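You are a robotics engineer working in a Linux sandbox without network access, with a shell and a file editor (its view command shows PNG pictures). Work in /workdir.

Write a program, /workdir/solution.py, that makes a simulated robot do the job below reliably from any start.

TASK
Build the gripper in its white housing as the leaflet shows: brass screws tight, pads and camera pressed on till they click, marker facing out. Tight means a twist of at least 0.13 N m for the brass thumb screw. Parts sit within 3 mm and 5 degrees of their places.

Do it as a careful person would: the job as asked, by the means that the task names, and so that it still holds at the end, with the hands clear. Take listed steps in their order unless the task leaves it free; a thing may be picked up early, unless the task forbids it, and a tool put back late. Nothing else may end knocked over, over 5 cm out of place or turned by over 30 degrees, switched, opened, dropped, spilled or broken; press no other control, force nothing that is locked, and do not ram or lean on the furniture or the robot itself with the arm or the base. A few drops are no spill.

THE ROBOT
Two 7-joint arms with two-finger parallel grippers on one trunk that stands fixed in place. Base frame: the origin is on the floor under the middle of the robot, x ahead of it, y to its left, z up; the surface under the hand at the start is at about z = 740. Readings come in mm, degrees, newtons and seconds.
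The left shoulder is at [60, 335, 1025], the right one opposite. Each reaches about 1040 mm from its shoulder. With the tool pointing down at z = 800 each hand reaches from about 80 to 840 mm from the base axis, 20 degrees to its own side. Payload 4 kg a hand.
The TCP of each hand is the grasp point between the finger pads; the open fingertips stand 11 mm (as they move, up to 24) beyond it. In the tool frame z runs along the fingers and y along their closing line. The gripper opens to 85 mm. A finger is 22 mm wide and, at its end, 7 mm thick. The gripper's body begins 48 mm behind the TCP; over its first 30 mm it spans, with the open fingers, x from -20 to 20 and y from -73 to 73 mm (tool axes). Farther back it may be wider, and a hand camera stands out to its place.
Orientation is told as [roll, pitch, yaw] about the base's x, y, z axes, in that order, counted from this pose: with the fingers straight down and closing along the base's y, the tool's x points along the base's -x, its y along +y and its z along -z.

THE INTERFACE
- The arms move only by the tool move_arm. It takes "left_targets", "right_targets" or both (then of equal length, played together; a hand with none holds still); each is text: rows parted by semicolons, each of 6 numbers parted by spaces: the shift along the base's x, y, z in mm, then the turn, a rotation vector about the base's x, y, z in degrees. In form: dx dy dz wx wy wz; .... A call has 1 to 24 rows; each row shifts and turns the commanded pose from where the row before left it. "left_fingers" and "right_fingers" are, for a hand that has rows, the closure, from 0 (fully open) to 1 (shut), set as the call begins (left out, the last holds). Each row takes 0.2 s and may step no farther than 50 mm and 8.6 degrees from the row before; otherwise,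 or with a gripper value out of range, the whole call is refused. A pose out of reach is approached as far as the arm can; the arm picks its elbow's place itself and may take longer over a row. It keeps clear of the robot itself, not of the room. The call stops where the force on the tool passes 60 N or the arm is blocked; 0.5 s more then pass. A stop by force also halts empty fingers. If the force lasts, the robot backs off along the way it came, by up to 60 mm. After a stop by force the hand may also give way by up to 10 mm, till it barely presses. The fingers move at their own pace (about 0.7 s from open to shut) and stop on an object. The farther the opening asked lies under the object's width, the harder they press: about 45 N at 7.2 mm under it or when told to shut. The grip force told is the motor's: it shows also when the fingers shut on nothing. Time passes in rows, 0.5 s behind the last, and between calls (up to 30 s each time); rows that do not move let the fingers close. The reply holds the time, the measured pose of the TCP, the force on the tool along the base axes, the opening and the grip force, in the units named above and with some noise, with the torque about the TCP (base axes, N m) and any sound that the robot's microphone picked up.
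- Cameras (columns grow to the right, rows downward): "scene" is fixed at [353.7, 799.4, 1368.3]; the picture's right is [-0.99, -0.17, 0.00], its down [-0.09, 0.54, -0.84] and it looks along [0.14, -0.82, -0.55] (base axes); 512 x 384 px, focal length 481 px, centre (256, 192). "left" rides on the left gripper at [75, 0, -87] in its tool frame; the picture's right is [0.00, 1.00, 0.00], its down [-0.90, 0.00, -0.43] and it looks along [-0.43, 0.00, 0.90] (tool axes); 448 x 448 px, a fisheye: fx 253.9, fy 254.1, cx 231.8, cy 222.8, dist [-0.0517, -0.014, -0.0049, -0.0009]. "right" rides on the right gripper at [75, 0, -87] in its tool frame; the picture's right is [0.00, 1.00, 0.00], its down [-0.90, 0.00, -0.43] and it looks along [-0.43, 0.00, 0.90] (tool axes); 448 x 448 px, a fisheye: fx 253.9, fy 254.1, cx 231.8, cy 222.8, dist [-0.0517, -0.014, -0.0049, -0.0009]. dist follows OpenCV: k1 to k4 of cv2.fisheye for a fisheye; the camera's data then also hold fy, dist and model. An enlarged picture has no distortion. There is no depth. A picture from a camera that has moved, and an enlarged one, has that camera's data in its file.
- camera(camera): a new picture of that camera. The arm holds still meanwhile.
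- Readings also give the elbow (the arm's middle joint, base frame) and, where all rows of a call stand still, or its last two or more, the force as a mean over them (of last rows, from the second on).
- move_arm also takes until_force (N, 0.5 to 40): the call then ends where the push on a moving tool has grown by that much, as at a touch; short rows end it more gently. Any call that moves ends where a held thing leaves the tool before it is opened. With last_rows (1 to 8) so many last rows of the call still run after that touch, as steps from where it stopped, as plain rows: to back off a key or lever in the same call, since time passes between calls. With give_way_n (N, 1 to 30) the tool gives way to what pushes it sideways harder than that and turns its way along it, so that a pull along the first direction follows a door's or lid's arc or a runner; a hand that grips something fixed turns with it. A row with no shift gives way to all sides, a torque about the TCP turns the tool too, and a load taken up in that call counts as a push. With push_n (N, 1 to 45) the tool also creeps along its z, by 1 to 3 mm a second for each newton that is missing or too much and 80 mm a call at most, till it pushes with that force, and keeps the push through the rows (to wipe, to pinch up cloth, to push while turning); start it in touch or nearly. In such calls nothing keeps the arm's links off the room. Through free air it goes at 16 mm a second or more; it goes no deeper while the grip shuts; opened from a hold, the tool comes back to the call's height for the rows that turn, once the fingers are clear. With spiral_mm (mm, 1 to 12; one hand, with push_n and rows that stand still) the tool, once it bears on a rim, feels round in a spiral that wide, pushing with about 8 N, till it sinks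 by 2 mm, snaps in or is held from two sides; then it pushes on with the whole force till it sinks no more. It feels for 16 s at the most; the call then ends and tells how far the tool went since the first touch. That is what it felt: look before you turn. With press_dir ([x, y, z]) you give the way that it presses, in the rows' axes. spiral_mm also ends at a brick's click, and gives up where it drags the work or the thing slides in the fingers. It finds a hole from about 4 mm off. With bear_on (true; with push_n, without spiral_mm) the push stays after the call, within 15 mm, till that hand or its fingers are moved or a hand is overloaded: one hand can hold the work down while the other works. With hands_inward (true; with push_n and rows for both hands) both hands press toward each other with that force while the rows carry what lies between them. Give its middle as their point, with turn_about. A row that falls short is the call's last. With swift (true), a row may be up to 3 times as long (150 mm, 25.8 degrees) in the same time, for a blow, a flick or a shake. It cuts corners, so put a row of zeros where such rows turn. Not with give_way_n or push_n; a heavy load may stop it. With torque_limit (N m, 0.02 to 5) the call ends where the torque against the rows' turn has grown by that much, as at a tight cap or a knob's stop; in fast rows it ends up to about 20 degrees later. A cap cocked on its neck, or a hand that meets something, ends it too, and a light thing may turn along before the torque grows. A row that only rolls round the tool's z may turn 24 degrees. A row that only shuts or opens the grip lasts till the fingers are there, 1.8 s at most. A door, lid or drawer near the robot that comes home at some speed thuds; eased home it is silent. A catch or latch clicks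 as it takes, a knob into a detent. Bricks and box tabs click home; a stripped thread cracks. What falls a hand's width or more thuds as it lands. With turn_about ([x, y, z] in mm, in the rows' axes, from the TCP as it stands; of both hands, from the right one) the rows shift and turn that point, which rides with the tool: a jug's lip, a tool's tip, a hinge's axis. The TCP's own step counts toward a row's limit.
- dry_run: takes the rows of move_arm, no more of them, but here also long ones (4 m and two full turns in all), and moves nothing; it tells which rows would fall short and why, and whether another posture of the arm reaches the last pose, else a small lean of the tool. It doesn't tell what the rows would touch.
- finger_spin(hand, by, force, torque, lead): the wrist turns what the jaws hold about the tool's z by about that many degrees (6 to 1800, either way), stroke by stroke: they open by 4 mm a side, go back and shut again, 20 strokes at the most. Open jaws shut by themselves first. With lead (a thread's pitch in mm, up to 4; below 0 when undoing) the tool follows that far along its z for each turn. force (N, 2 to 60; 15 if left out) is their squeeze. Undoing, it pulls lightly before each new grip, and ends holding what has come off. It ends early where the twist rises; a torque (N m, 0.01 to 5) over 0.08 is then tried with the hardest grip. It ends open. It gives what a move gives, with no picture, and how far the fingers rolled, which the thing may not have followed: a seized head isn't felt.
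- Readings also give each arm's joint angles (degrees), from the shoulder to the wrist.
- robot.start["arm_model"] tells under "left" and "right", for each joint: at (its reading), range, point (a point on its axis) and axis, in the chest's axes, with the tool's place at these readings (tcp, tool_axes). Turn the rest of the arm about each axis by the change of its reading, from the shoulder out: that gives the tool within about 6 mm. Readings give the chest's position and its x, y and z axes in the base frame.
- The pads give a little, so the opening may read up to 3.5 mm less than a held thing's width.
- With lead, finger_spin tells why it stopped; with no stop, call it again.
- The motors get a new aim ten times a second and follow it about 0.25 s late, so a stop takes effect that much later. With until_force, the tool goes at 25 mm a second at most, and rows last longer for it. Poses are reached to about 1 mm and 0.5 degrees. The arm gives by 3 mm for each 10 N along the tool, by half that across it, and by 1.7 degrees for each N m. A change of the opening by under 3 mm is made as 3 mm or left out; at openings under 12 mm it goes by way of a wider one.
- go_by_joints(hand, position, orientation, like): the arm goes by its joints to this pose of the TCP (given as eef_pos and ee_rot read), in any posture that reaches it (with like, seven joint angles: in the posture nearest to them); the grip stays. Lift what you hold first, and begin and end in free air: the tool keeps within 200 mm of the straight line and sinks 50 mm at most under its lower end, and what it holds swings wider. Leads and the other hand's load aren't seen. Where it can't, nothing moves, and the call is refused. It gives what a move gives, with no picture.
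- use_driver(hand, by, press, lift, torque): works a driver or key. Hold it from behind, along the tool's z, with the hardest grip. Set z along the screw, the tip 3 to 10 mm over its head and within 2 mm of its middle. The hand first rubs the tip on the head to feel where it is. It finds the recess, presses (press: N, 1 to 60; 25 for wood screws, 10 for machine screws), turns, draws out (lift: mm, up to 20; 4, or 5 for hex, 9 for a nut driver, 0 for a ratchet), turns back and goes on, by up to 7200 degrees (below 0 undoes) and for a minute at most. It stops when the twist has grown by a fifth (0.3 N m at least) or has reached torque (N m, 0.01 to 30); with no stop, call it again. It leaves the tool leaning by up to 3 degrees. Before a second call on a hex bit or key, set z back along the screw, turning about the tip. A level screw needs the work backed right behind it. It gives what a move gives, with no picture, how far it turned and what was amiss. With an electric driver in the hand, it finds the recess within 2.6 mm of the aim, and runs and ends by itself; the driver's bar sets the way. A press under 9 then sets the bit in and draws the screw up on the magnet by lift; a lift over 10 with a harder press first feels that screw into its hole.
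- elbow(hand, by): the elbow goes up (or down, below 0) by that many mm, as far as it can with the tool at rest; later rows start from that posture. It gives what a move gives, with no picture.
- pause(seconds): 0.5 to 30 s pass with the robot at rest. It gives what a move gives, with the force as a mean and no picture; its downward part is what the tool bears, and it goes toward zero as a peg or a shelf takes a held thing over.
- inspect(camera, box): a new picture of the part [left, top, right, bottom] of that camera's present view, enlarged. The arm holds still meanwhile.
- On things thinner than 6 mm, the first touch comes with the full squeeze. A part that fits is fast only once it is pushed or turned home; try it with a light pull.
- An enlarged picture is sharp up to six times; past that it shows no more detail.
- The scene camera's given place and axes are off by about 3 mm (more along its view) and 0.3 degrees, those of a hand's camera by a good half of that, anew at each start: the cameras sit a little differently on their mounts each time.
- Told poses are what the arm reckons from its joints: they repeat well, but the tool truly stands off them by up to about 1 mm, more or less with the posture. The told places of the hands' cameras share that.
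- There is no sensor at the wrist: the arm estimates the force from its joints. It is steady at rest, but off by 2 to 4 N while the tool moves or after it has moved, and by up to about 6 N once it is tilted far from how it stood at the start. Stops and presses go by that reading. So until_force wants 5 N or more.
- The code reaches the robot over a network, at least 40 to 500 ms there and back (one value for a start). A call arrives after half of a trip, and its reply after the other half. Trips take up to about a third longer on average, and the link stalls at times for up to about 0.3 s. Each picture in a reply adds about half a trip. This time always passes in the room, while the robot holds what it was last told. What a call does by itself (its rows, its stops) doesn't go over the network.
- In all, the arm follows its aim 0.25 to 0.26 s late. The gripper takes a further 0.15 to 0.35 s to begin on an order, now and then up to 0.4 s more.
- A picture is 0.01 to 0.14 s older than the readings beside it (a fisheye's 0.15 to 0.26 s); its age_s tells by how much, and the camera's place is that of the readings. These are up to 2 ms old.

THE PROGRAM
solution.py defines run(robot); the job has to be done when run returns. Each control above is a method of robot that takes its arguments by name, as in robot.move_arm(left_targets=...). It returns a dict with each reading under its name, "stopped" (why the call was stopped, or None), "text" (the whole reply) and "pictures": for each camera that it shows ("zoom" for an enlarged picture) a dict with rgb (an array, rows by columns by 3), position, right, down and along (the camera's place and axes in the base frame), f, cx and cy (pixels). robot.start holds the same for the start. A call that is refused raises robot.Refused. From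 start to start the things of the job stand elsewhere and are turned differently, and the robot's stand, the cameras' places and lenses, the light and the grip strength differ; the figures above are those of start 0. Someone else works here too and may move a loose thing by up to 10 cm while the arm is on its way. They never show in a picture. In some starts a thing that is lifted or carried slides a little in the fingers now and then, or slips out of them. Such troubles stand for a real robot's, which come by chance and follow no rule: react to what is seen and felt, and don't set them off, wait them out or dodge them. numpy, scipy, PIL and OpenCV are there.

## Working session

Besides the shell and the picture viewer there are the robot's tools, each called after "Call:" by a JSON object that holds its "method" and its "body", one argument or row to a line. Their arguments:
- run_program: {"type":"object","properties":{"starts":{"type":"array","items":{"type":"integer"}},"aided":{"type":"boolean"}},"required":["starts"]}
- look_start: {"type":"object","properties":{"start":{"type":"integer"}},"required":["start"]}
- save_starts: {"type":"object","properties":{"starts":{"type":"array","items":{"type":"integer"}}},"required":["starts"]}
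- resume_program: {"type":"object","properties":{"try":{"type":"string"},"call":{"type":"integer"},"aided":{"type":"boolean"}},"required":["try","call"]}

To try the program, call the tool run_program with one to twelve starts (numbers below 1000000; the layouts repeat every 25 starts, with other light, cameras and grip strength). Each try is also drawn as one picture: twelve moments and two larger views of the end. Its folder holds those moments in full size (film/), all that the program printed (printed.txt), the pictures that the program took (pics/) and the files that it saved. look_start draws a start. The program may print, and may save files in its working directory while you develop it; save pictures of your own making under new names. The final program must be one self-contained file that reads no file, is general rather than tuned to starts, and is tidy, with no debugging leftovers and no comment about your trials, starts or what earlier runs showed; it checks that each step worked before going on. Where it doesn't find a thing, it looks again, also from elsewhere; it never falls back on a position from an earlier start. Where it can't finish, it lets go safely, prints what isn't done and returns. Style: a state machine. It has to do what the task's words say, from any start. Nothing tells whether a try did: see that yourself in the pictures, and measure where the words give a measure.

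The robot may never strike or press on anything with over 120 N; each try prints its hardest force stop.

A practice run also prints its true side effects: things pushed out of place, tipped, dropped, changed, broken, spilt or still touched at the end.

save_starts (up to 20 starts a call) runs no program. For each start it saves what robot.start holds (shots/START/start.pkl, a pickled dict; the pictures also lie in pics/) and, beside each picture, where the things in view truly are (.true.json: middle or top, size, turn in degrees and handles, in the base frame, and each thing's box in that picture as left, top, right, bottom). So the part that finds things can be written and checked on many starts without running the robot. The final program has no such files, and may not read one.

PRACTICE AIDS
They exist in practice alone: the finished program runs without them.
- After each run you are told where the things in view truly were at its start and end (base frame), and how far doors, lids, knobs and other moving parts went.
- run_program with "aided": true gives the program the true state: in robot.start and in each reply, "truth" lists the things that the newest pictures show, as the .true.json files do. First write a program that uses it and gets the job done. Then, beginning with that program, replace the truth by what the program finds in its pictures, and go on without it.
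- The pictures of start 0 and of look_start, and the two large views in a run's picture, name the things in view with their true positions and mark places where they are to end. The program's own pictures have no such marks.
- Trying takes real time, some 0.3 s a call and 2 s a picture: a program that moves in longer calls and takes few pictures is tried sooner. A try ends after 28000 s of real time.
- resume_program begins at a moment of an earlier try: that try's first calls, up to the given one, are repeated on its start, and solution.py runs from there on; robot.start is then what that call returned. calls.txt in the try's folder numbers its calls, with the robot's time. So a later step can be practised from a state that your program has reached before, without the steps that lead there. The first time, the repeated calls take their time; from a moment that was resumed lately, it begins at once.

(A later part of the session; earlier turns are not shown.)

```bash
cd /workdir && ls && wc -l src/* dev.py && cat src/a_geom.py src/b_shapes.py
```

```text
cal1.py
cal2.py
cal3.py
cal4.py
common.py
dev.py
fitlib.py
geo1.py
geo2.py
geo3.py
mont.py
my
pics
runs
shots
solution.py
src
start0
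tools.py
   76 src/a_geom.py
  335 src/b_shapes.py
  213 src/c_vision.py
  181 src/d_hand.py
   20 src/t_survey.py
   36 dev.py
  861 total
import functools
import itertools
from dataclasses import dataclass

import cv2
import numpy as np
from scipy import ndimage
from scipy.optimize import least_squares
from scipy.spatial.transform import Rotation

# ----------------------------------------------------------------------------------------------
# Poses are 4 x 4 matrices; lengths are in mm, angles in degrees.
# ----------------------------------------------------------------------------------------------

UP = np.array([0.0, 0.0, 1.0])


def pose(position=(0, 0, 0), rotation=None):
    T = np.eye(4)
    T[:3, 3] = position
    if rotation is not None:
        T[:3, :3] = rotation
    return T


def turn(x=0.0, y=0.0, z=0.0):
    """Rotation about the fixed x, y and z axes, in that order."""
    return Rotation.from_euler("xyz", [x, y, z], degrees=True).as_matrix()


def flat(x, y, z, yaw=0.0):
    return pose((x, y, z), turn(z=yaw))


def inv(T):
    return pose(-T[:3, :3].T @ T[:3, 3], T[:3, :3].T)


def apply(T, points):
    return np.asarray(points, float) @ T[:3, :3].T + T[:3, 3]


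def nudged(T, step):
    """T shifted by step[:3] and turned about its own origin by the rotation vector step[3:]."""
    return pose(T[:3, 3] + step[:3], Rotation.from_rotvec(step[3:], degrees=True).as_matrix() @ T[:3, :3])


def step_between(A, B):
    """The step that nudges A onto B."""
    return np.r_[B[:3, 3] - A[:3, 3], Rotation.from_matrix(B[:3, :3] @ A[:3, :3].T).as_rotvec(degrees=True)]


def raised(T, dz):
    return pose(T[:3, 3] + dz * UP, T[:3, :3])


def yaw_of(T):
    return np.degrees(np.arctan2(T[1, 0], T[0, 0]))


def tilt_of(T):
    return np.degrees(np.arccos(np.clip(T[2, 2], -1, 1)))


def wrap(angle, period=360.0):
    return (angle + period / 2) % period - period / 2


def unit(v):
    return v / np.maximum(np.linalg.norm(v, axis=-1, keepdims=True), 1e-9)


def norm(v):
    return float(np.linalg.norm(v))


# ----------------------------------------------------------------------------------------------
# Shapes: what a thing looks like (edges, coloured spots) and the room that it takes (solids).
# ----------------------------------------------------------------------------------------------

MAT, LIGHT, DARK, ORANGE, BRASS = range(5)
SIDES = (-1, 1)


def box_solid(xs, ys, zs):
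    """A convex solid is 14 rows (n, d), with n.p <= d inside."""
    low, high = np.sort([xs, ys, zs], axis=1).T
    planes = np.r_[np.c_[np.eye(3), high], np.c_[-np.eye(3), -low]]
    return planes[np.arange(14) % 6]


def box_skin(xs, ys, zs, step):
    """Points all over the faces of a box."""
    axes = [np.linspace(a, b, int(np.ceil(abs(b - a) / step)) + 1) for a, b in (xs, ys, zs)]
    grid = np.stack(np.meshgrid(*axes, indexing="ij"), axis=-1)
    skin = np.ones(grid.shape[:3], bool)
    skin[1:-1, 1:-1, 1:-1] = False
    return grid[skin]


def placed(solids, T):
    normals = solids[..., :3] @ T[:3, :3].T
    return np.concatenate([normals, (solids[..., 3] + normals @ T[:3, 3])[..., None]], axis=-1)


def joined(solids):
    return np.concatenate([np.zeros((0, 14, 4)), *solids])


def hidden(points, eye, solids, shrink=0.15):
    """Which of the points one of the solids hides from the eye."""
    if not len(solids):
        return np.zeros(len(points), bool)
    planes = solids.reshape(-1, 4)
    outside = points @ planes[:, :3].T - planes[:, 3] + shrink
    rate = (eye - points) @ planes[:, :3].T
    rate[np.abs(rate) < 1e-9] = 1e-9
    crossing = -outside / rate
    enter = np.where(rate < 0, crossing, 0).reshape(len(points), -1, 14).max(axis=2)
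    leave = np.where(rate > 0, crossing, 1).reshape(len(points), -1, 14).min(axis=2)
    return (np.maximum(enter, 0) < leave).any(axis=1)


def gap(points, solids):
    """The least distance from the points to the solids; near corners it comes out too small."""
    middle = points.mean(axis=0)
    radius = np.linalg.norm(points - middle, axis=1).max()
    least = 50.0
    for solid in solids[(solids[..., :3] @ middle - solids[..., 3]).max(axis=1) < radius + least]:
        least = min(least, (solid[:, :3] @ points.T - solid[:, 3:]).max(axis=0).min())
    return least


class Shape:
    def __init__(self, step):
        self.step = step
        self.points, self.directions = np.zeros((0, 3)), np.zeros((0, 3))
        self.spots, self.colours = np.zeros((0, 3)), np.zeros(0, int)
        self.solids, self.skin = joined([]), np.zeros((0, 3))
        self.rods = []

    def line(self, a, b):
        a, b = np.array(a, float), np.array(b, float)
        count = max(3, int(norm(b - a) / self.step))
        self.points = np.r_[self.points, np.linspace(a, b, count + 2)[1:-1]]
        self.directions = np.r_[self.directions, np.tile(unit(b - a), (count, 1))]

    def rectangle(self, xs, ys, z, corner=0.0):
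        (x0, x1), (y0, y1) = sorted(xs), sorted(ys)
        for y in ys:
            self.line((x0 + corner, y, z), (x1 - corner, y, z))
        for x in xs:
            self.line((x, y0 + corner, z), (x, y1 - corner, z))

    def uprights(self, xs, ys, zs):
        for x, y in itertools.product(xs, ys):
            self.line((x, y, zs[0]), (x, y, zs[1]))

    def circle(self, x, y, z, radius):
        angles = np.linspace(0, 2 * np.pi, max(10, int(2 * np.pi * radius / self.step)), endpoint=False)
        outward = np.c_[np.cos(angles), np.sin(angles), 0 * angles]
        self.points = np.r_[self.points, (x, y, z) + radius * outward]
        self.directions = np.r_[self.directions, np.cross(UP, outward)]

    def paint(self, colour, xs, ys, zs):
        spots = np.array(list(itertools.product(xs, ys, zs)), float)
        self.spots = np.r_[self.spots, spots]
        self.colours = np.r_[self.colours, np.full(len(spots), colour)]

    def paint_ring(self, colour, radius, z):
        for angle in np.radians(np.arange(0, 360, 45)):
            self.paint(colour, [radius * np.cos(angle)], [radius * np.sin(angle)], [z])

    def box(self, xs, ys, zs):
        self.solids = np.r_[self.solids, [box_solid(xs, ys, zs)]]
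        self.skin = np.r_[self.skin, box_skin(xs, ys, zs, 5.0)]

    def rod(self, radius, zs, outline=True):
        """A cylinder round the z axis."""
        angles = np.radians(np.arange(0, 360, 30))
        outward = np.c_[np.cos(angles), np.sin(angles), 0 * angles]
        planes = np.r_[np.c_[outward, np.full(12, 0.966 * radius)], [[0, 0, 1, zs[1]], [0, 0, -1, -zs[0]]]]
        self.solids = np.r_[self.solids, [planes]]
        self.skin = np.r_[self.skin, radius * outward + zs[0] * UP, radius * outward + zs[1] * UP]
        if outline:
            self.rods.append((radius, zs))

    def edges(self, eye):
        """Edge points and their directions, with the outlines that the rods show to this eye."""
        points, directions = [self.points], [self.directions]
        across = unit(np.cross(UP, eye))
        for (radius, zs), side in itertools.product(self.rods, SIDES):
            heights = np.arange(zs[0] + 1, zs[1] - 0.9, self.step)
            points.append(side * radius * across + heights[:, None] * UP)
            directions.append(np.tile(UP, (len(heights), 1)))
        return np.concatenate(points), np.concatenate(directions)


def span(half):
    return -half, half


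HOUSING_HEIGHT = 78.5
FLOOR = -10.5
POST_Y = 36.0
POST_TOP = FLOOR + 66
SCREW_Y = 72.0
TRAY_X = 44.0
SLOT_X = -36.0


def housing_shape():
    """The origin is the middle of its top face; the marker's slot is on -x, the camera's tray on +x."""
    s = Shape(3.0)
    s.rectangle(span(29), span(82), 0, corner=5)
    s.rectangle(span(25), span(46), 0)
    s.rectangle(span(14.55), span(14.55), FLOOR)
    s.line((-43, -26.5, -24), (-43, 26.5, -24))
    s.box(span(29), span(82), (-50, FLOOR))
    s.box(span(45), span(46), (-HOUSING_HEIGHT, -68))
    s.box((-43, -29), span(26.5), (-42, -24))
    s.box((29, 58.5), span(24.4), (-20, -8))
    for k in SIDES:
        s.circle(0, k * SCREW_Y, 0, 2.4)
        s.line((-43, k * 26.5, -24), (-30, k * 26.5, -24))
        s.line((31, k * 24.4, -8), (58, k * 24.4, -8))
        s.box(span(29), (k * 46, k * 82), (FLOOR - 1, 0))
        s.box((k * 25, k * 29), span(82), (FLOOR - 1, 0))
        s.box(span(10), (k * 16.5, k * 21.5), (FLOOR - 1, -1))
    s.paint(LIGHT, (-22, 0, 22), (-77, -62, -52, 52, 62, 77), [0])
    s.paint(DARK, (38, 50), (-15, 0, 15), [-8])
    s.paint(DARK, [-40], (-15, 0, 15), [-24])
    return s


def motor_shape():
    s = Shape(2.0)
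    s.rectangle(span(14), span(14), 32, corner=1)
    s.rectangle(span(14), span(14), 2, corner=1)
    s.uprights(span(14), span(14), (4, 27))
    for x, y in itertools.product(span(10.6), span(10.6)):
        s.circle(x, y, 32, 1.6)
    s.box(span(14), span(14), (0, 32))
    s.rod(4, (31, 49), outline=False)
    s.paint(LIGHT, (-11, -6, 6, 11), (-5.5, 5.5), [32])
    s.paint(LIGHT, (-5.5, 5.5), (-11, 11), [32])
    s.paint(DARK, span(14), (-7, 7), [15])
    s.paint(DARK, (-7, 7), span(14), [15])
    return s


def pinion_shape():
    s = Shape(1.5)
    s.circle(0, 0, 21, 7.55)
    s.circle(0, 0, 21, 4.24)
    for angle, k in itertools.product(range(0, 360, 30), SIDES):
        s.line(turn(z=angle) @ (10, k * 0.55, 10), turn(z=angle) @ (13.5, k * 0.27, 10))
    s.rod(8, (0, 20.5), outline=False)
    s.rod(14, (0, 9.9), outline=False)
    s.paint_ring(BRASS, 6, 21)
    s.paint_ring(BRASS, 9.5, 10)
    s.paint(DARK, span(1), span(1), [21])
    return s


def jaw_shape():
    """The origin is under the post; the rack runs from there along -y, on the -x side."""
    s = Shape(2.0)
    s.line((-24.6, -58, 10), (-24.6, 4, 10))
    s.line((-24.6, -58, 10), (-14.7, -58, 10))
    s.line((-24.6, 4, 10), (-8, 4, 10))
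    s.line((-14.7, -4, 10), (-8, -4, 10))
    s.uprights(span(8), span(3.95), (12, 62))
    s.rectangle(span(6.8), span(2.8), 66)
    for tooth in -51.8 + 2 * np.pi * np.arange(8):
        s.line((-14.7, tooth + 1, 10), (-14.7, tooth + 4, 10))
        for k in SIDES:
            s.line((-14.7, tooth + k * 0.65, 10), (-10.3, tooth + k * 0.35, 10))
    s.box((-24.6, -14.7), (-58, 4), (0, 10))
    s.box((-15, 8), span(4), (0, 10))
    s.box(span(8), span(3.95), (0, 64.5))
    s.paint(LIGHT, (-22, -17.5), np.linspace(-54, 0, 7), [10])
    s.paint(LIGHT, (-3, 3), [0], [66])
    return s


def cover_shape():
    s = Shape(3.0)
    s.rectangle(span(29), span(82), 5, corner=5)
    s.circle(0, 0, 5, 8.5)
    for k in SIDES:
        s.circle(0, k * SCREW_Y, 5, 2.75)
        s.circle(-k * 18, k * 56, 5, 2.1)
        s.rectangle(span(8.75), (k * 21.6, k * 46.4), 5)
        s.box((k * 8.75, k * 29), span(82), (0, 5))
        s.box(span(29), (k * 46.4, k * 82), (0, 5))
    s.paint(DARK, (-23, -14, 14, 23), (-75, -45, -15, 15, 45, 75), [5])
    return s


def screw_shape():
    s = Shape(1.2)
    s.circle(0, 0, 26, 8.7)
    s.circle(0, 0, 14, 9)
    s.circle(0, 0, 0.3, 2.4)
    s.rod(9, (14, 25.8))
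    s.rod(5, (10, 14), outline=False)
    s.rod(2.4, (0, 10))
    s.paint_ring(BRASS, 6.5, 26)
    s.paint(BRASS, span(1.5), span(1.5), [26])
    return s


def pad_shape():
    s = Shape(1.5)
    s.rectangle(span(11.25), span(7.25), 22, corner=1)
    s.rectangle(span(11.25), span(7.25), 0.3, corner=1)
    s.uprights(span(11.25), span(7.25), (1, 19))
    s.box(span(11.25), span(7.25), (0, 22))
    s.paint(ORANGE, (-8, 0, 8), (-4, 0, 4), [22])
    s.paint(ORANGE, span(11.25), span(3), (5, 15))
    s.paint(ORANGE, span(6), span(7.25), (5, 15))
    return s


def camera_shape():
    s = Shape(2.0)
    s.rectangle(span(11), span(21), 25, corner=1)
    s.rectangle(span(11), span(21), 0.5, corner=1)
    s.uprights(span(11), span(21), (3, 23))
    for k in SIDES:
        s.circle(0, k * 11, 26, 3.92)
        s.circle(0, k * 11, 25.8, 5.8)
        s.paint(LIGHT, span(3.45), k * 11 + np.array(span(3.45)), [26])
    s.box(span(11), span(21), (0, 25))
    s.paint(DARK, span(8), (-18, -6, 6, 18), [25])
    s.paint(DARK, [0], [0], [25])
    s.paint(DARK, span(11), span(12), [12])
    return s


MARKER_MIDDLE, MARKER_HALF = 37.15, 17.56


def marker_shape():
    """The printed face looks along -x."""
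    s = Shape(2.0)
    s.rectangle(span(4), span(23), 60)
    s.rectangle(span(4), span(23), 0)
    s.uprights(span(4), span(23), (1, 59))
    for k in SIDES:
        edge = MARKER_MIDDLE + k * MARKER_HALF
        s.line((-4.15, -MARKER_HALF, edge), (-4.15, MARKER_HALF, edge))
        s.line((-4.15, k * MARKER_HALF, MARKER_MIDDLE - MARKER_HALF), (-4.15, k * MARKER_HALF, MARKER_MIDDLE + MARKER_HALF))
    s.box(span(4), span(23), (0, 60))
    s.paint(LIGHT, span(1.5), np.linspace(-20, 20, 6), [60])
    s.paint(DARK, [-4.15], span(15), MARKER_MIDDLE + np.array([-15, 0, 15]))
    return s


def marker_holder_shape():
    """The origin is that of the marker plate that stands in it."""
    s = Shape(3.0)
    s.box(span(16), span(30), (-4, 0))
    s.box(span(7.5), span(26.5), (-4, 10))
    return s


def leaflet_shape():
    """The origin is the middle of its lower edge; z runs up the sheet, and the print looks along -x."""
    s = Shape(8.0)
    s.line((0, -190, 0), (0, 190, 0))
    for k in SIDES:
        s.line((0, k * 190, 0), (0, k * 190, 70))
    s.box((0, 150), span(190), (0, 310))
    s.paint(LIGHT, [0], np.linspace(-185, 185, 12), [3])
    s.paint(MAT, [0], np.linspace(-185, 185, 12), [-8])
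    return s


def tip_reach(opening):
    """How far the fingertips stand beyond the TCP."""
    return float(np.interp(opening, (0, 17, 34, 47, 60, 73, 85), (23.8, 24.0, 22.8, 21.2, 18.7, 15.0, 10.6)))


def gripper_boxes(opening):
    """The hand in its tool frame: the fingers' boxes first, then the body, the camera and the wrist."""
    tip, inner = tip_reach(opening), opening / 2
    fingers = []
    for k in SIDES:
        fingers += [(span(11), (k * inner, k * (inner + 7.3)), (tip - 38, tip)),
                    (span(7.5), (k * (inner + 7), k * (inner + 13.5)), (tip - 42, tip - 4)),
                    (span(19.5), (k * (inner + 1), k * (inner + 14)), (-50, tip - 39)),
                    (span(14), (k * (inner + 7), k * (inner + 32)), (-50, tip - 43)),
                    (span(14), (k * 30, k * (53 + 0.26 * opening)), (-50, tip - 58))]
    body = [(span(20), span(74), (-92, -48)), (span(42), span(42), (-300, -80)), ((-56, -25), span(18), (-120, -82)),
            ((55, 98), span(16), (-120, -78)), ((40, 98), span(46), (-168, -128))]
    return fingers, body


@functools.lru_cache(maxsize=None)
def gripper_skin(opening):
    fingers, body = gripper_boxes(opening)
    return np.concatenate([box_skin(*box, 6.0) for box in fingers] + [box_skin(*box, 14.0) for box in body])


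def finger_solids(opening):
    fingers, body = gripper_boxes(opening)
    return np.array([box_solid(*box) for box in fingers + body[:1]])
```

```bash
cd /workdir && cat src/c_vision.py src/d_hand.py src/t_survey.py dev.py
```

```text
# ----------------------------------------------------------------------------------------------
# Vision: a shape is first searched for by its edges and colours, then fitted to the edges.
# ----------------------------------------------------------------------------------------------

EDGE_BINS = 8
NOTHING = joined([])


def ramp(value, low, high):
    return np.clip((value - low) / (high - low), 0, 1)


def tints(image):
    """Redness, blueness and brightness, all logarithmic."""
    logs = np.log(image + 6.0)
    return logs[..., 0] - logs[..., 1], logs[..., 2] - logs[..., 1], logs.mean(axis=-1)


class View:
    """An enlarged picture from a hand's camera."""

    def __init__(self, picture, tool, mount, opening, mat_tint):
        self.rgb = np.asarray(picture["rgb"])
        self.f, self.centre = picture["f"], np.array([picture["cx"], picture["cy"]])
        self.size = np.array(self.rgb.shape[1::-1])
        self.smooth = cv2.GaussianBlur(self.rgb.astype(np.float32), (0, 0), 1.0)
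        self.tool, self.camera = tool, tool @ mount
        self.fingers = placed(finger_solids(opening), tool)
        self.mat_tint = mat_tint or self.measure_mat()
        self.feature_maps = {}

    @property
    def eye(self):
        return self.camera[:3, 3]

    def measure_mat(self):
        """The redness and blueness of the green mat in this picture, or None."""
        red, blue, _ = tints(self.smooth[::4, ::4])
        green = (red < -0.05) & (red + blue < -0.22) & (blue > -0.7)
        return (np.median(red[green]), np.median(blue[green])) if green.mean() > 0.15 else None

    def project(self, points):
        local = apply(inv(self.camera), points)
        return self.centre + self.f * local[..., :2] / np.maximum(local[..., 2:], 1.0)

    def at_height(self, pixels, z):
        rays = np.c_[(np.atleast_2d(pixels) - self.centre) / self.f, np.ones(len(np.atleast_2d(pixels)))]
        rays = rays @ self.camera[:3, :3].T
        return self.eye + rays * ((z - self.eye[2]) / rays[:, 2])[:, None]

    def mm_per_pixel(self, point):
        return apply(inv(self.camera), point)[2] / self.f

    def shows(self, points, solids=NOTHING, border=4):
        pixels = self.project(points)
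        inside = ((pixels > border) & (pixels < self.size - 1 - border)).all(axis=1)
        return inside & ~hidden(points, self.eye, solids) & ~hidden(points, self.eye, self.fingers, shrink=-0.5)

    def edges(self, shape, T, others):
        """The shape's edge points in sight, and the edges' normals in the picture."""
        points, directions = shape.edges(apply(inv(T), self.eye))
        world = apply(T, points)
        along = self.project(world + 0.1 * directions @ T[:3, :3].T) - self.project(world)
        broadside = np.linalg.norm(along, axis=1) * self.mm_per_pixel(T[:3, 3]) > 0.02
        seen = broadside & self.shows(world, joined([placed(shape.solids, T), others]))
        return points[seen], unit(along[seen]) @ np.array([[0, 1], [-1, 0]])

    def colours(self):
        """How far each pixel has each colour, judged against the mat."""
        red, blue, bright = tints(cv2.GaussianBlur(self.smooth, (0, 0), 0.7))
        mat_red, mat_blue = self.mat_tint or (-0.26, -0.17)
        red, blue = red - mat_red, blue - mat_blue
        mat = ramp(np.hypot(red, 0.6 * blue), 0.17, 0.09)
        bright = bright - (np.percentile(bright[mat > 0.5], 60) if (mat > 0.5).mean() > 0.03 else np.log(100.0))
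        grey = ramp(blue, -0.45, -0.25)
        light = grey * ramp(red, 0.14, 0.24) * ramp(bright, -0.2, 0.1)
        dark = np.maximum(ramp(bright, -0.6, -1.0), grey * ramp(red, 0.14, 0.24) * ramp(bright, 0.25, -0.05))
        warm = ramp(blue, -0.25, -0.5)
        orange = warm * ramp(red, 0.75, 0.95)
        brass = warm * ramp(red, 1.0, 0.8)
        return np.array([mat, light, dark, orange, brass], np.float32)

    def features(self, shrink):
        """At a coarser scale: the colours, then the edge strength in each direction."""
        if shrink not in self.feature_maps:
            size = tuple(np.round(self.size / shrink).astype(int))
            image = cv2.resize(np.sqrt(self.rgb.astype(np.float32)), size, interpolation=cv2.INTER_AREA)
            image = cv2.GaussianBlur(image, (0, 0), 0.7)
            across, down = (cv2.Sobel(image, cv2.CV_32F, *order) / 8 for order in ((1, 0), (0, 1)))
            angles = np.arange(EDGE_BINS) * np.pi / EDGE_BINS
            slopes = np.array([np.linalg.norm(across * np.cos(a) + down * np.sin(a), axis=2) for a in angles])
            strength = np.maximum(slopes - np.roll(slopes, EDGE_BINS // 2, axis=0), 0)
            maps = [cv2.resize(colour, size, interpolation=cv2.INTER_AREA) for colour in self.colours]
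            maps += [cv2.GaussianBlur(s / (s + 0.2), (0, 0), 0.8) * 1.4 for s in strength]
            self.feature_maps[shrink] = np.array(maps, np.float32)
        return self.feature_maps[shrink]


def grid(*ranges):
    """All shifts within (half width, step) along x, y and z."""
    axes = [np.arange(-round(half / step), round(half / step) + 1) * step for half, step in ranges]
    return np.array(list(itertools.product(*axes)), np.float32)


def table_grid(half, step=1.0):
    return grid((half, step), (half, step), (0, 1))


def scan(view, shape, starts, shifts, others=NOTHING, grain=0.7):
    """The best of the poses 'starts', each under every shift, and its score (about 0 to 1)."""
    shrink = max(1.0, round(2 * grain / view.mm_per_pixel(starts[0][:3, 3])) / 2)
    maps = view.features(shrink)
    rows, columns = maps.shape[1:]
    scale = np.array([columns, rows]) / view.size
    moves = (shifts @ view.camera[:3, :3]).astype(np.float32)
    best = 0.0, starts[0]
    for T in starts:
        points, normals = view.edges(shape, T, others)
        spots = view.shows(apply(T, shape.spots), joined([placed(shape.solids, T), others]))
        if len(points) < 12:
            continue
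        chosen = np.linspace(0, len(points) - 1, min(len(points), 70)).astype(int)
        bins = np.round(np.arctan2(normals[chosen, 1], normals[chosen, 0]) / np.pi * EDGE_BINS).astype(int)
        channel = np.r_[len(view.colours) + bins % EDGE_BINS, shape.colours[spots]]
        weight = np.r_[np.full(len(chosen), 0.6 / max(len(chosen), 30)), np.full(spots.sum(), 0.4 / max(spots.sum(), 4))]
        local = apply(inv(view.camera) @ T, np.r_[points[chosen], shape.spots[spots]]).astype(np.float32)
        depth = np.float32(view.f) / (local[:, 2] + moves[:, 2:])
        u, v = (np.clip(((local[:, i] + moves[:, i:i + 1]) * depth + np.float32(view.centre[i] + 0.5))
                        * np.float32(scale[i]), 0, limit - 1).astype(np.int32) for i, limit in enumerate((columns, rows)))
        scores = maps.ravel()[(channel * rows + v) * columns + u] @ weight.astype(np.float32)
        k = scores.argmax()
        if scores[k] > best[0]:
            best = float(scores[k]), pose(T[:3, 3] + shifts[k], T[:3, :3])
    return best


def nearest_edges(view, pixels, normals, reach):
    """Along each normal, the offset of the best edge within reach, and whether there is one."""
    steps = np.arange(-reach - 1, reach + 1.01, 0.5)
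    tangents = normals[:, ::-1] * (1, -1)
    samples = (pixels[:, None, None] + steps[:, None, None] * normals[:, None, None]
               + np.array([-1.5, 0, 1.5])[:, None] * tangents[:, None, None]).reshape(len(pixels), -1, 2)
    profile = cv2.remap(view.smooth, samples.astype(np.float32), None, cv2.INTER_LINEAR, borderMode=cv2.BORDER_REPLICATE)
    profile = profile.reshape(len(pixels), len(steps), 3, 3).mean(axis=2)
    slope = np.linalg.norm(profile[:, 2:] - profile[:, :-2], axis=2)
    before, here, after = slope[:, :-2], slope[:, 1:-1], slope[:, 2:]
    merit = here * ((here >= before) & (here > after)) * np.exp(-0.5 * (steps[2:-2] / reach) ** 2)
    rows, k = np.arange(len(pixels)), merit.argmax(axis=1)
    a, b, c = before[rows, k], here[rows, k], after[rows, k]
    return steps[2:-2][k] + 0.25 * (a - c) / np.minimum(a - 2 * b + c, -1e-6), merit[rows, k] > 2.5


@dataclass
class Fit:
    pose: np.ndarray
    support: float      # the share of the edge points in sight that lie on an edge of the picture
    count: int          # how many are in sight
    colour: float       # how well the spots in sight have their colours


def fit(view, shape, start, prior, sigma, others=NOTHING, axes=np.eye(3), reach=1.5):
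    """Lay the shape's edges on the picture's; sigma says how far, along axes, the pose may be from prior."""
    T = start
    stiffness = np.kron(np.eye(2), axes.T) / np.array(sigma, float)[:, None]
    scale = view.mm_per_pixel(start[:3, 3])
    finest = max(2.0, 0.25 / scale)
    for pixels_reach in np.geomspace(max(reach / scale, finest), finest, 5):
        points, normals = view.edges(shape, T, others)
        if len(points) < 8:
            return Fit(start, 0.0, len(points), 0.0)
        pixels = view.project(apply(T, points))
        offsets, found = nearest_edges(view, pixels, normals, pixels_reach)
        targets = pixels + offsets[:, None] * normals
        noise = max(0.25, 0.04 / scale) * np.sqrt(max(len(points), 20) / 20)
        for _ in range(4):
            world = apply(T, points)
            local = apply(inv(view.camera), world)
            miss = ((targets - view.project(world)) * normals).sum(axis=1)
            pull = np.c_[normals, -(normals * local[:, :2]).sum(axis=1) / local[:, 2]] * view.f / local[:, 2:]
            pull = pull @ view.camera[:3, :3].T
            jacobian = np.c_[pull, np.radians(np.cross(world - T[:3, 3], pull))]
            weight = found / np.sqrt(1 + (3.5 * miss / pixels_reach) ** 2) / noise
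            system = np.r_[jacobian * weight[:, None], stiffness]
            wanted = np.r_[miss * weight, stiffness @ step_between(T, prior)]
            T = nudged(T, np.linalg.lstsq(system, wanted, rcond=None)[0])
    support = np.mean(found & (np.abs(miss) < 0.4 * finest))
    return Fit(T, float(support), len(points), colour_match(view, shape, T, others))


def colour_match(view, shape, T, others=NOTHING):
    world = apply(T, shape.spots)
    seen = view.shows(world, joined([placed(shape.solids, T), others]))
    u, v = np.round(view.project(world[seen])).astype(int).T
    return float(view.colours[shape.colours[seen], v, u].mean()) if seen.any() else 0.5


def blobs(view, colour, z, spacing, limit=40):
    """Places at height z where a patch of this colour stands out from what is round it."""
    scale = view.mm_per_pixel(view.at_height(view.size / 2, z)[0])
    shrink = max(1.0, 1.5 / scale)
    small = cv2.resize(view.colours[colour], None, fx=1 / shrink, fy=1 / shrink, interpolation=cv2.INTER_AREA)
    unit_px = 1 / (scale * shrink)
    response = (cv2.GaussianBlur(small, (0, 0), 0.22 * spacing * unit_px)
                - cv2.GaussianBlur(small, (0, 0), 2.2 * spacing * unit_px))
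    found = []
    while len(found) < limit and response.max() > 0.2:
        v, u = np.unravel_index(response.argmax(), response.shape)
        found.append(view.at_height((np.array([u, v]) + 0.5) * shrink, z)[0])
        cv2.circle(response, (int(u), int(v)), int(spacing * unit_px), 0, -1)
    return found


# ----------------------------------------------------------------------------------------------
# One arm with its gripper and its camera.
# ----------------------------------------------------------------------------------------------

DOWN = np.diag([-1.0, 1.0, -1.0])
WRIST_LENGTH = 309.5
LONGEST_REACH, SHORTEST_REACH = 727.0, 290.0
FULL_OPENING = 85.0
STILL = np.zeros(6)


class Trouble(Exception):
    """A step did not go as planned."""


class Dropped(Trouble):
    """The part has left the fingers."""


def tool_rotation(yaw, lean=(0.0, 0.0)):
    """Fingers down, turned by yaw, then leaned by a level rotation vector."""
    return Rotation.from_rotvec([*lean, 0], degrees=True).as_matrix() @ turn(z=yaw) @ DOWN


def yaw_and_lean(T):
    axis = np.cross(UP, -T[:3, 2])
    lean = unit(axis) * np.degrees(np.arctan2(norm(axis), -T[2, 2]))
    return yaw_of(Rotation.from_rotvec(-lean, degrees=True).as_matrix() @ T[:3, :3] @ DOWN), lean[:2]


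def as_text(rows):
    return "; ".join(" ".join(f"{value:.3f}" for value in row) for row in rows)


class Hand:
    def __init__(self, robot, side):
        self.robot, self.side = robot, side
        self.sign = 1 if side == "left" else -1
        self.shoulder = np.add(robot.start["arm_model"][side]["point"][1], robot.start["chest position"])
        self.lens = robot.start["pictures"][side]
        self.yaw = 0.0
        self.note(robot.start)
        self.aim = self.tool.copy()
        self.told_mount = inv(self.tool) @ self.told_camera(self.lens)
        self.mount = self.told_mount.copy()
        self.mat_tint = None
        self.housing = None
        self.rested = True

    @staticmethod
    def told_camera(picture):
        axes = np.c_[picture["right"], picture["down"], picture["along"]]
        return pose(picture["position"], Rotation.from_matrix(axes).as_matrix())

    def note(self, reply):
        self.tool = pose(reply[self.side + "_eef_pos"], turn(*reply[self.side + "_ee_rot"]) @ DOWN)
        self.yaw += wrap(yaw_and_lean(self.tool)[0] - self.yaw)
        self.force = np.array(reply[self.side + "_force"])
        self.opening = reply[self.side + "_opening"]
        self.squeeze = reply[self.side + "_finger_force"]

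    def call(self, control, **arguments):
        reply = getattr(self.robot, control)(**arguments)
        if self.side + "_eef_pos" in reply:
            self.note(reply)
        return reply

    def rest(self, seconds=0.5):
        self.call("pause", seconds=seconds)
        self.rested = True

    # Reach

    def stretch(self, T):
        return norm(T[:3, 3] - WRIST_LENGTH * T[:3, 2] - self.shoulder)

    def wound_yaw(self, T):
        """The tool's yaw, counted the way round that the wrist can turn."""
        return self.sign * 140 + wrap(yaw_and_lean(T)[0] - self.sign * 140)

    def reaches(self, T):
        wrist = T[:3, 3] - WRIST_LENGTH * T[:3, 2]
        return (SHORTEST_REACH < self.stretch(T) < LONGEST_REACH and -15 <= self.sign * self.wound_yaw(T) <= 275
                and self.sign * wrist[1] > -230)

    def outward(self, point):
        return unit((point - self.shoulder) * (1, 1, 0))

    # Motion

    def play(self, rows, opening=None, **options):
        """One call of move_arm; keeps track of the commanded pose."""
        if opening is not None:
            options[self.side + "_fingers"] = float(np.clip(1 - opening / FULL_OPENING, 0, 1))
        self.yaw += sum(row[5] for row in rows) / 2
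        reply = self.call("move_arm", **{self.side + "_targets": as_text(rows)}, **options)
        self.rested = False
        for row in rows:
            self.aim = nudged(self.aim, row)
        error = step_between(self.aim, self.tool)
        if reply["stopped"] or "push_n" in options or norm(error[:3]) > 3 or norm(error[3:]) > 1.5:
            self.aim = self.tool.copy()
        return reply

    def between(self, A, B, step, start_yaw=None):
        """Poses from A to B, no more than step mm or 8 degrees apart."""
        yaws = self.wound_yaw(A) if start_yaw is None else start_yaw, self.wound_yaw(B)
        a, b = (np.r_[T[:3, 3], yaw, yaw_and_lean(T)[1]] for T, yaw in zip((A, B), yaws))
        count = int(max(1, np.ceil(norm((b - a)[:3]) / step), np.ceil((abs(b[3] - a[3]) + norm((b - a)[4:])) / 8)))
        return [pose(p[:3], tool_rotation(p[3], p[4:])) for p in np.linspace(a, b, count + 1)[1:]]

    def follow(self, legs, opening=None, **options):
        """Move along legs of (goal, mm a row), with a short rest at each corner."""
        rows, last = [], self.aim
        yaw = self.yaw + wrap(yaw_and_lean(last)[0] - self.yaw)
        for goal, step in legs:
            for T in self.between(last, goal, step, yaw):
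                rows.append(step_between(last, T))
                last = T
            yaw = self.wound_yaw(goal)
            rows.append(STILL)
        for first in range(0, len(rows) - 1, 24):
            reply = self.play(rows[:-1][first:first + 24], opening, **options)
            if reply["stopped"]:
                raise Trouble(f"the {self.side} hand was {reply['stopped']}")
        error = step_between(self.tool, last)
        if norm(error[:3]) > 6 or norm(error[3:]) > 3:
            raise Trouble(f"the {self.side} hand fell short of its goal")

    def settle(self, goal, within=0.3, tries=3):
        """Work off what the arm is left standing beside its goal."""
        for _ in range(tries):
            if not self.rested:
                self.rest()
            error = step_between(self.tool, goal)
            if norm(error[:2]) < within and abs(error[2]) < 0.8 and norm(error[3:]) < 0.3:
                return
            self.play([error + (0, 0, 1.5, 0, 0, 0), np.array([0, 0, -1.5, 0, 0, 0]), STILL])

    def set_opening(self, opening):
        self.play([STILL], opening)
        for _ in range(3):
            before = self.opening
            self.rest()
            if abs(self.opening - before) < 0.3:
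                break

    # Pictures

    def fisheye_pixels(self, points):
        x, y, z = apply(inv(self.tool @ self.mount), points).T
        angle = np.arctan2(np.hypot(x, y), z)
        radius = angle * (1 + sum(k * angle ** (2 * i + 2) for i, k in enumerate(self.lens["dist"])))
        radius = radius / np.maximum(np.hypot(x, y), 1e-9)
        return np.c_[self.lens["cx"] + self.lens["f"] * x * radius, self.lens["cy"] + self.lens["fy"] * y * radius]

    def look(self, points, margin):
        """An enlarged picture that holds these points, with a margin in mm."""
        if not self.rested:
            self.rest()
        points = np.atleast_2d(points)
        pixels = self.fisheye_pixels(points)
        pad = margin * self.lens["f"] / norm(points.mean(axis=0) - (self.tool @ self.mount)[:3, 3])
        middle = (pixels.min(axis=0) + pixels.max(axis=0)) / 2
        half = max(np.ptp(pixels, axis=0).max() / 2 + pad, 30)
        size = np.array(self.lens["rgb"].shape[1::-1])
        middle = np.clip(middle, 70, size - 70)
        box = np.r_[np.maximum(middle - half, 30), np.minimum(middle + half, size - 30)]
        picture = self.call("inspect", camera=self.side, box=[int(b) for b in box])["pictures"]["zoom"]
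        tool = pose(self.tool[:3, 3], self.told_camera(picture)[:3, :3] @ self.told_mount[:3, :3].T)
        view = View(picture, tool, self.mount, self.opening, self.mat_tint)
        self.mat_tint = view.mat_tint
        return view

    def vantage(self, point, distance, yaw, lean):
        """The tool pose that shows the point above the fingers, leaning away from the shoulder."""
        rotation = tool_rotation(yaw, np.cross(self.outward(point), UP)[:2] * lean)
        sight = rotation @ self.mount[:3, :3] @ unit(np.array([0, -0.22, 1]))
        return pose(point - distance * sight - rotation @ self.mount[:3, 3], rotation)


def run(robot):
    print('workdir readable:', _os.path.exists('/workdir/runs'), _os.getcwd())
    L,R=Hand(robot,'left'),Hand(robot,'right')
    L.follow([(pose((380,470,1060),tool_rotation(90)),40)])
    P=np.array([620,0,818.]); T=R.vantage(P,380,-180,13); R.follow([(T,40)])
    v=R.look(P,200)
    hs=housing_shape(); best=(0,None)
    for b in blobs(v,LIGHT,818,40):
        s=scan(v,hs,[flat(*b,y) for y in range(-12,13,4)],table_grid(40,2.5),grain=2)
        if s[0]>best[0]: best=s
    f=fit(v,hs,best[1],best[1],(5,5,5,.5,.5,3),reach=4); H=f.pose; D('housing',best[0],f.support,f.colour,H[:3,3],yaw_of(H),v.mat_tint)
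    for h,ys in ((R,(-230,-80)),(L,(230,80))):
        for y,xs in zip(ys,((-190,-40,110),(110,-40,-190))):
            for x in xs:
                P=apply(H,(x,y,-60))
                for lean in (13,18,23,28,33):
                    T=h.vantage(P,310,h.sign*180,lean)
                    if h.reaches(T): break
                h.follow([(T,45)]); h.look(P,125)
        h.follow([(pose((380,h.sign*470,1060),tool_rotation(h.sign*90)),40)])

# ======================= DEV HARNESS =======================
import pickle as _pk, time as _time, os as _os
class Recorder:
    def __init__(s,robot,replay=None,upto=None):
        s._r=robot; s.Refused=getattr(robot,'Refused',Exception); s.log=[]; s.replay=replay; s.upto=upto
        s.start=replay[0] if replay else robot.start
    def __getattr__(s,name):
        def f(**k):
            n=len(s.log)
            if s.replay and n<(s.upto if s.upto is not None else len(s.replay[1])):
                nm,kk,r=s.replay[1][n]
                if nm!=name: raise SystemExit(f'replay diverged at call {n+1}: {nm} vs {name}')
            elif s._r is None: raise SystemExit('replay ended')
            else: r=getattr(s._r,name)(**k)
            s.log.append((name,k,r))
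            if VERBOSE and name not in('inspect','pause'):
                tail=[l for l in r['text'].split('\n') if not l.startswith(('left','right','chest','clock'))]
                h='left' if ('left_targets' in k or k.get('hand')=='left') else 'right'
                if tail or len(k)>2 or name!='move_arm': print('   [%d]'%(n+1),name,{a:b for a,b in k.items() if 'targets' not in a},r.get(h+'_eef_pos'),r.get(h+'_force'),r.get(h+'_opening'),' | '.join(tail)[:260])
            return r
        return f
VERBOSE=True
REC=None
def D(*a):
    print('  (%d)'%len(REC.log),*[np.round(x,2) if isinstance(x,(np.ndarray,float)) else x for x in a])
np.set_printoptions(precision=2,suppress=True,linewidth=170)
_run=run
RESUME=None
def run(robot):
    global REC
    t=_time.time(); c=_time.process_time()
    REC=Recorder(robot,_pk.load(open(RESUME[0],'rb')),RESUME[1]) if RESUME else Recorder(robot)
    try: _run(REC)
    finally:
        _pk.dump((REC.start,REC.log),open('rec.pkl','wb')); print('real %.0f s, cpu %.0f s'%(_time.time()-t,_time.process_time()-c))
```

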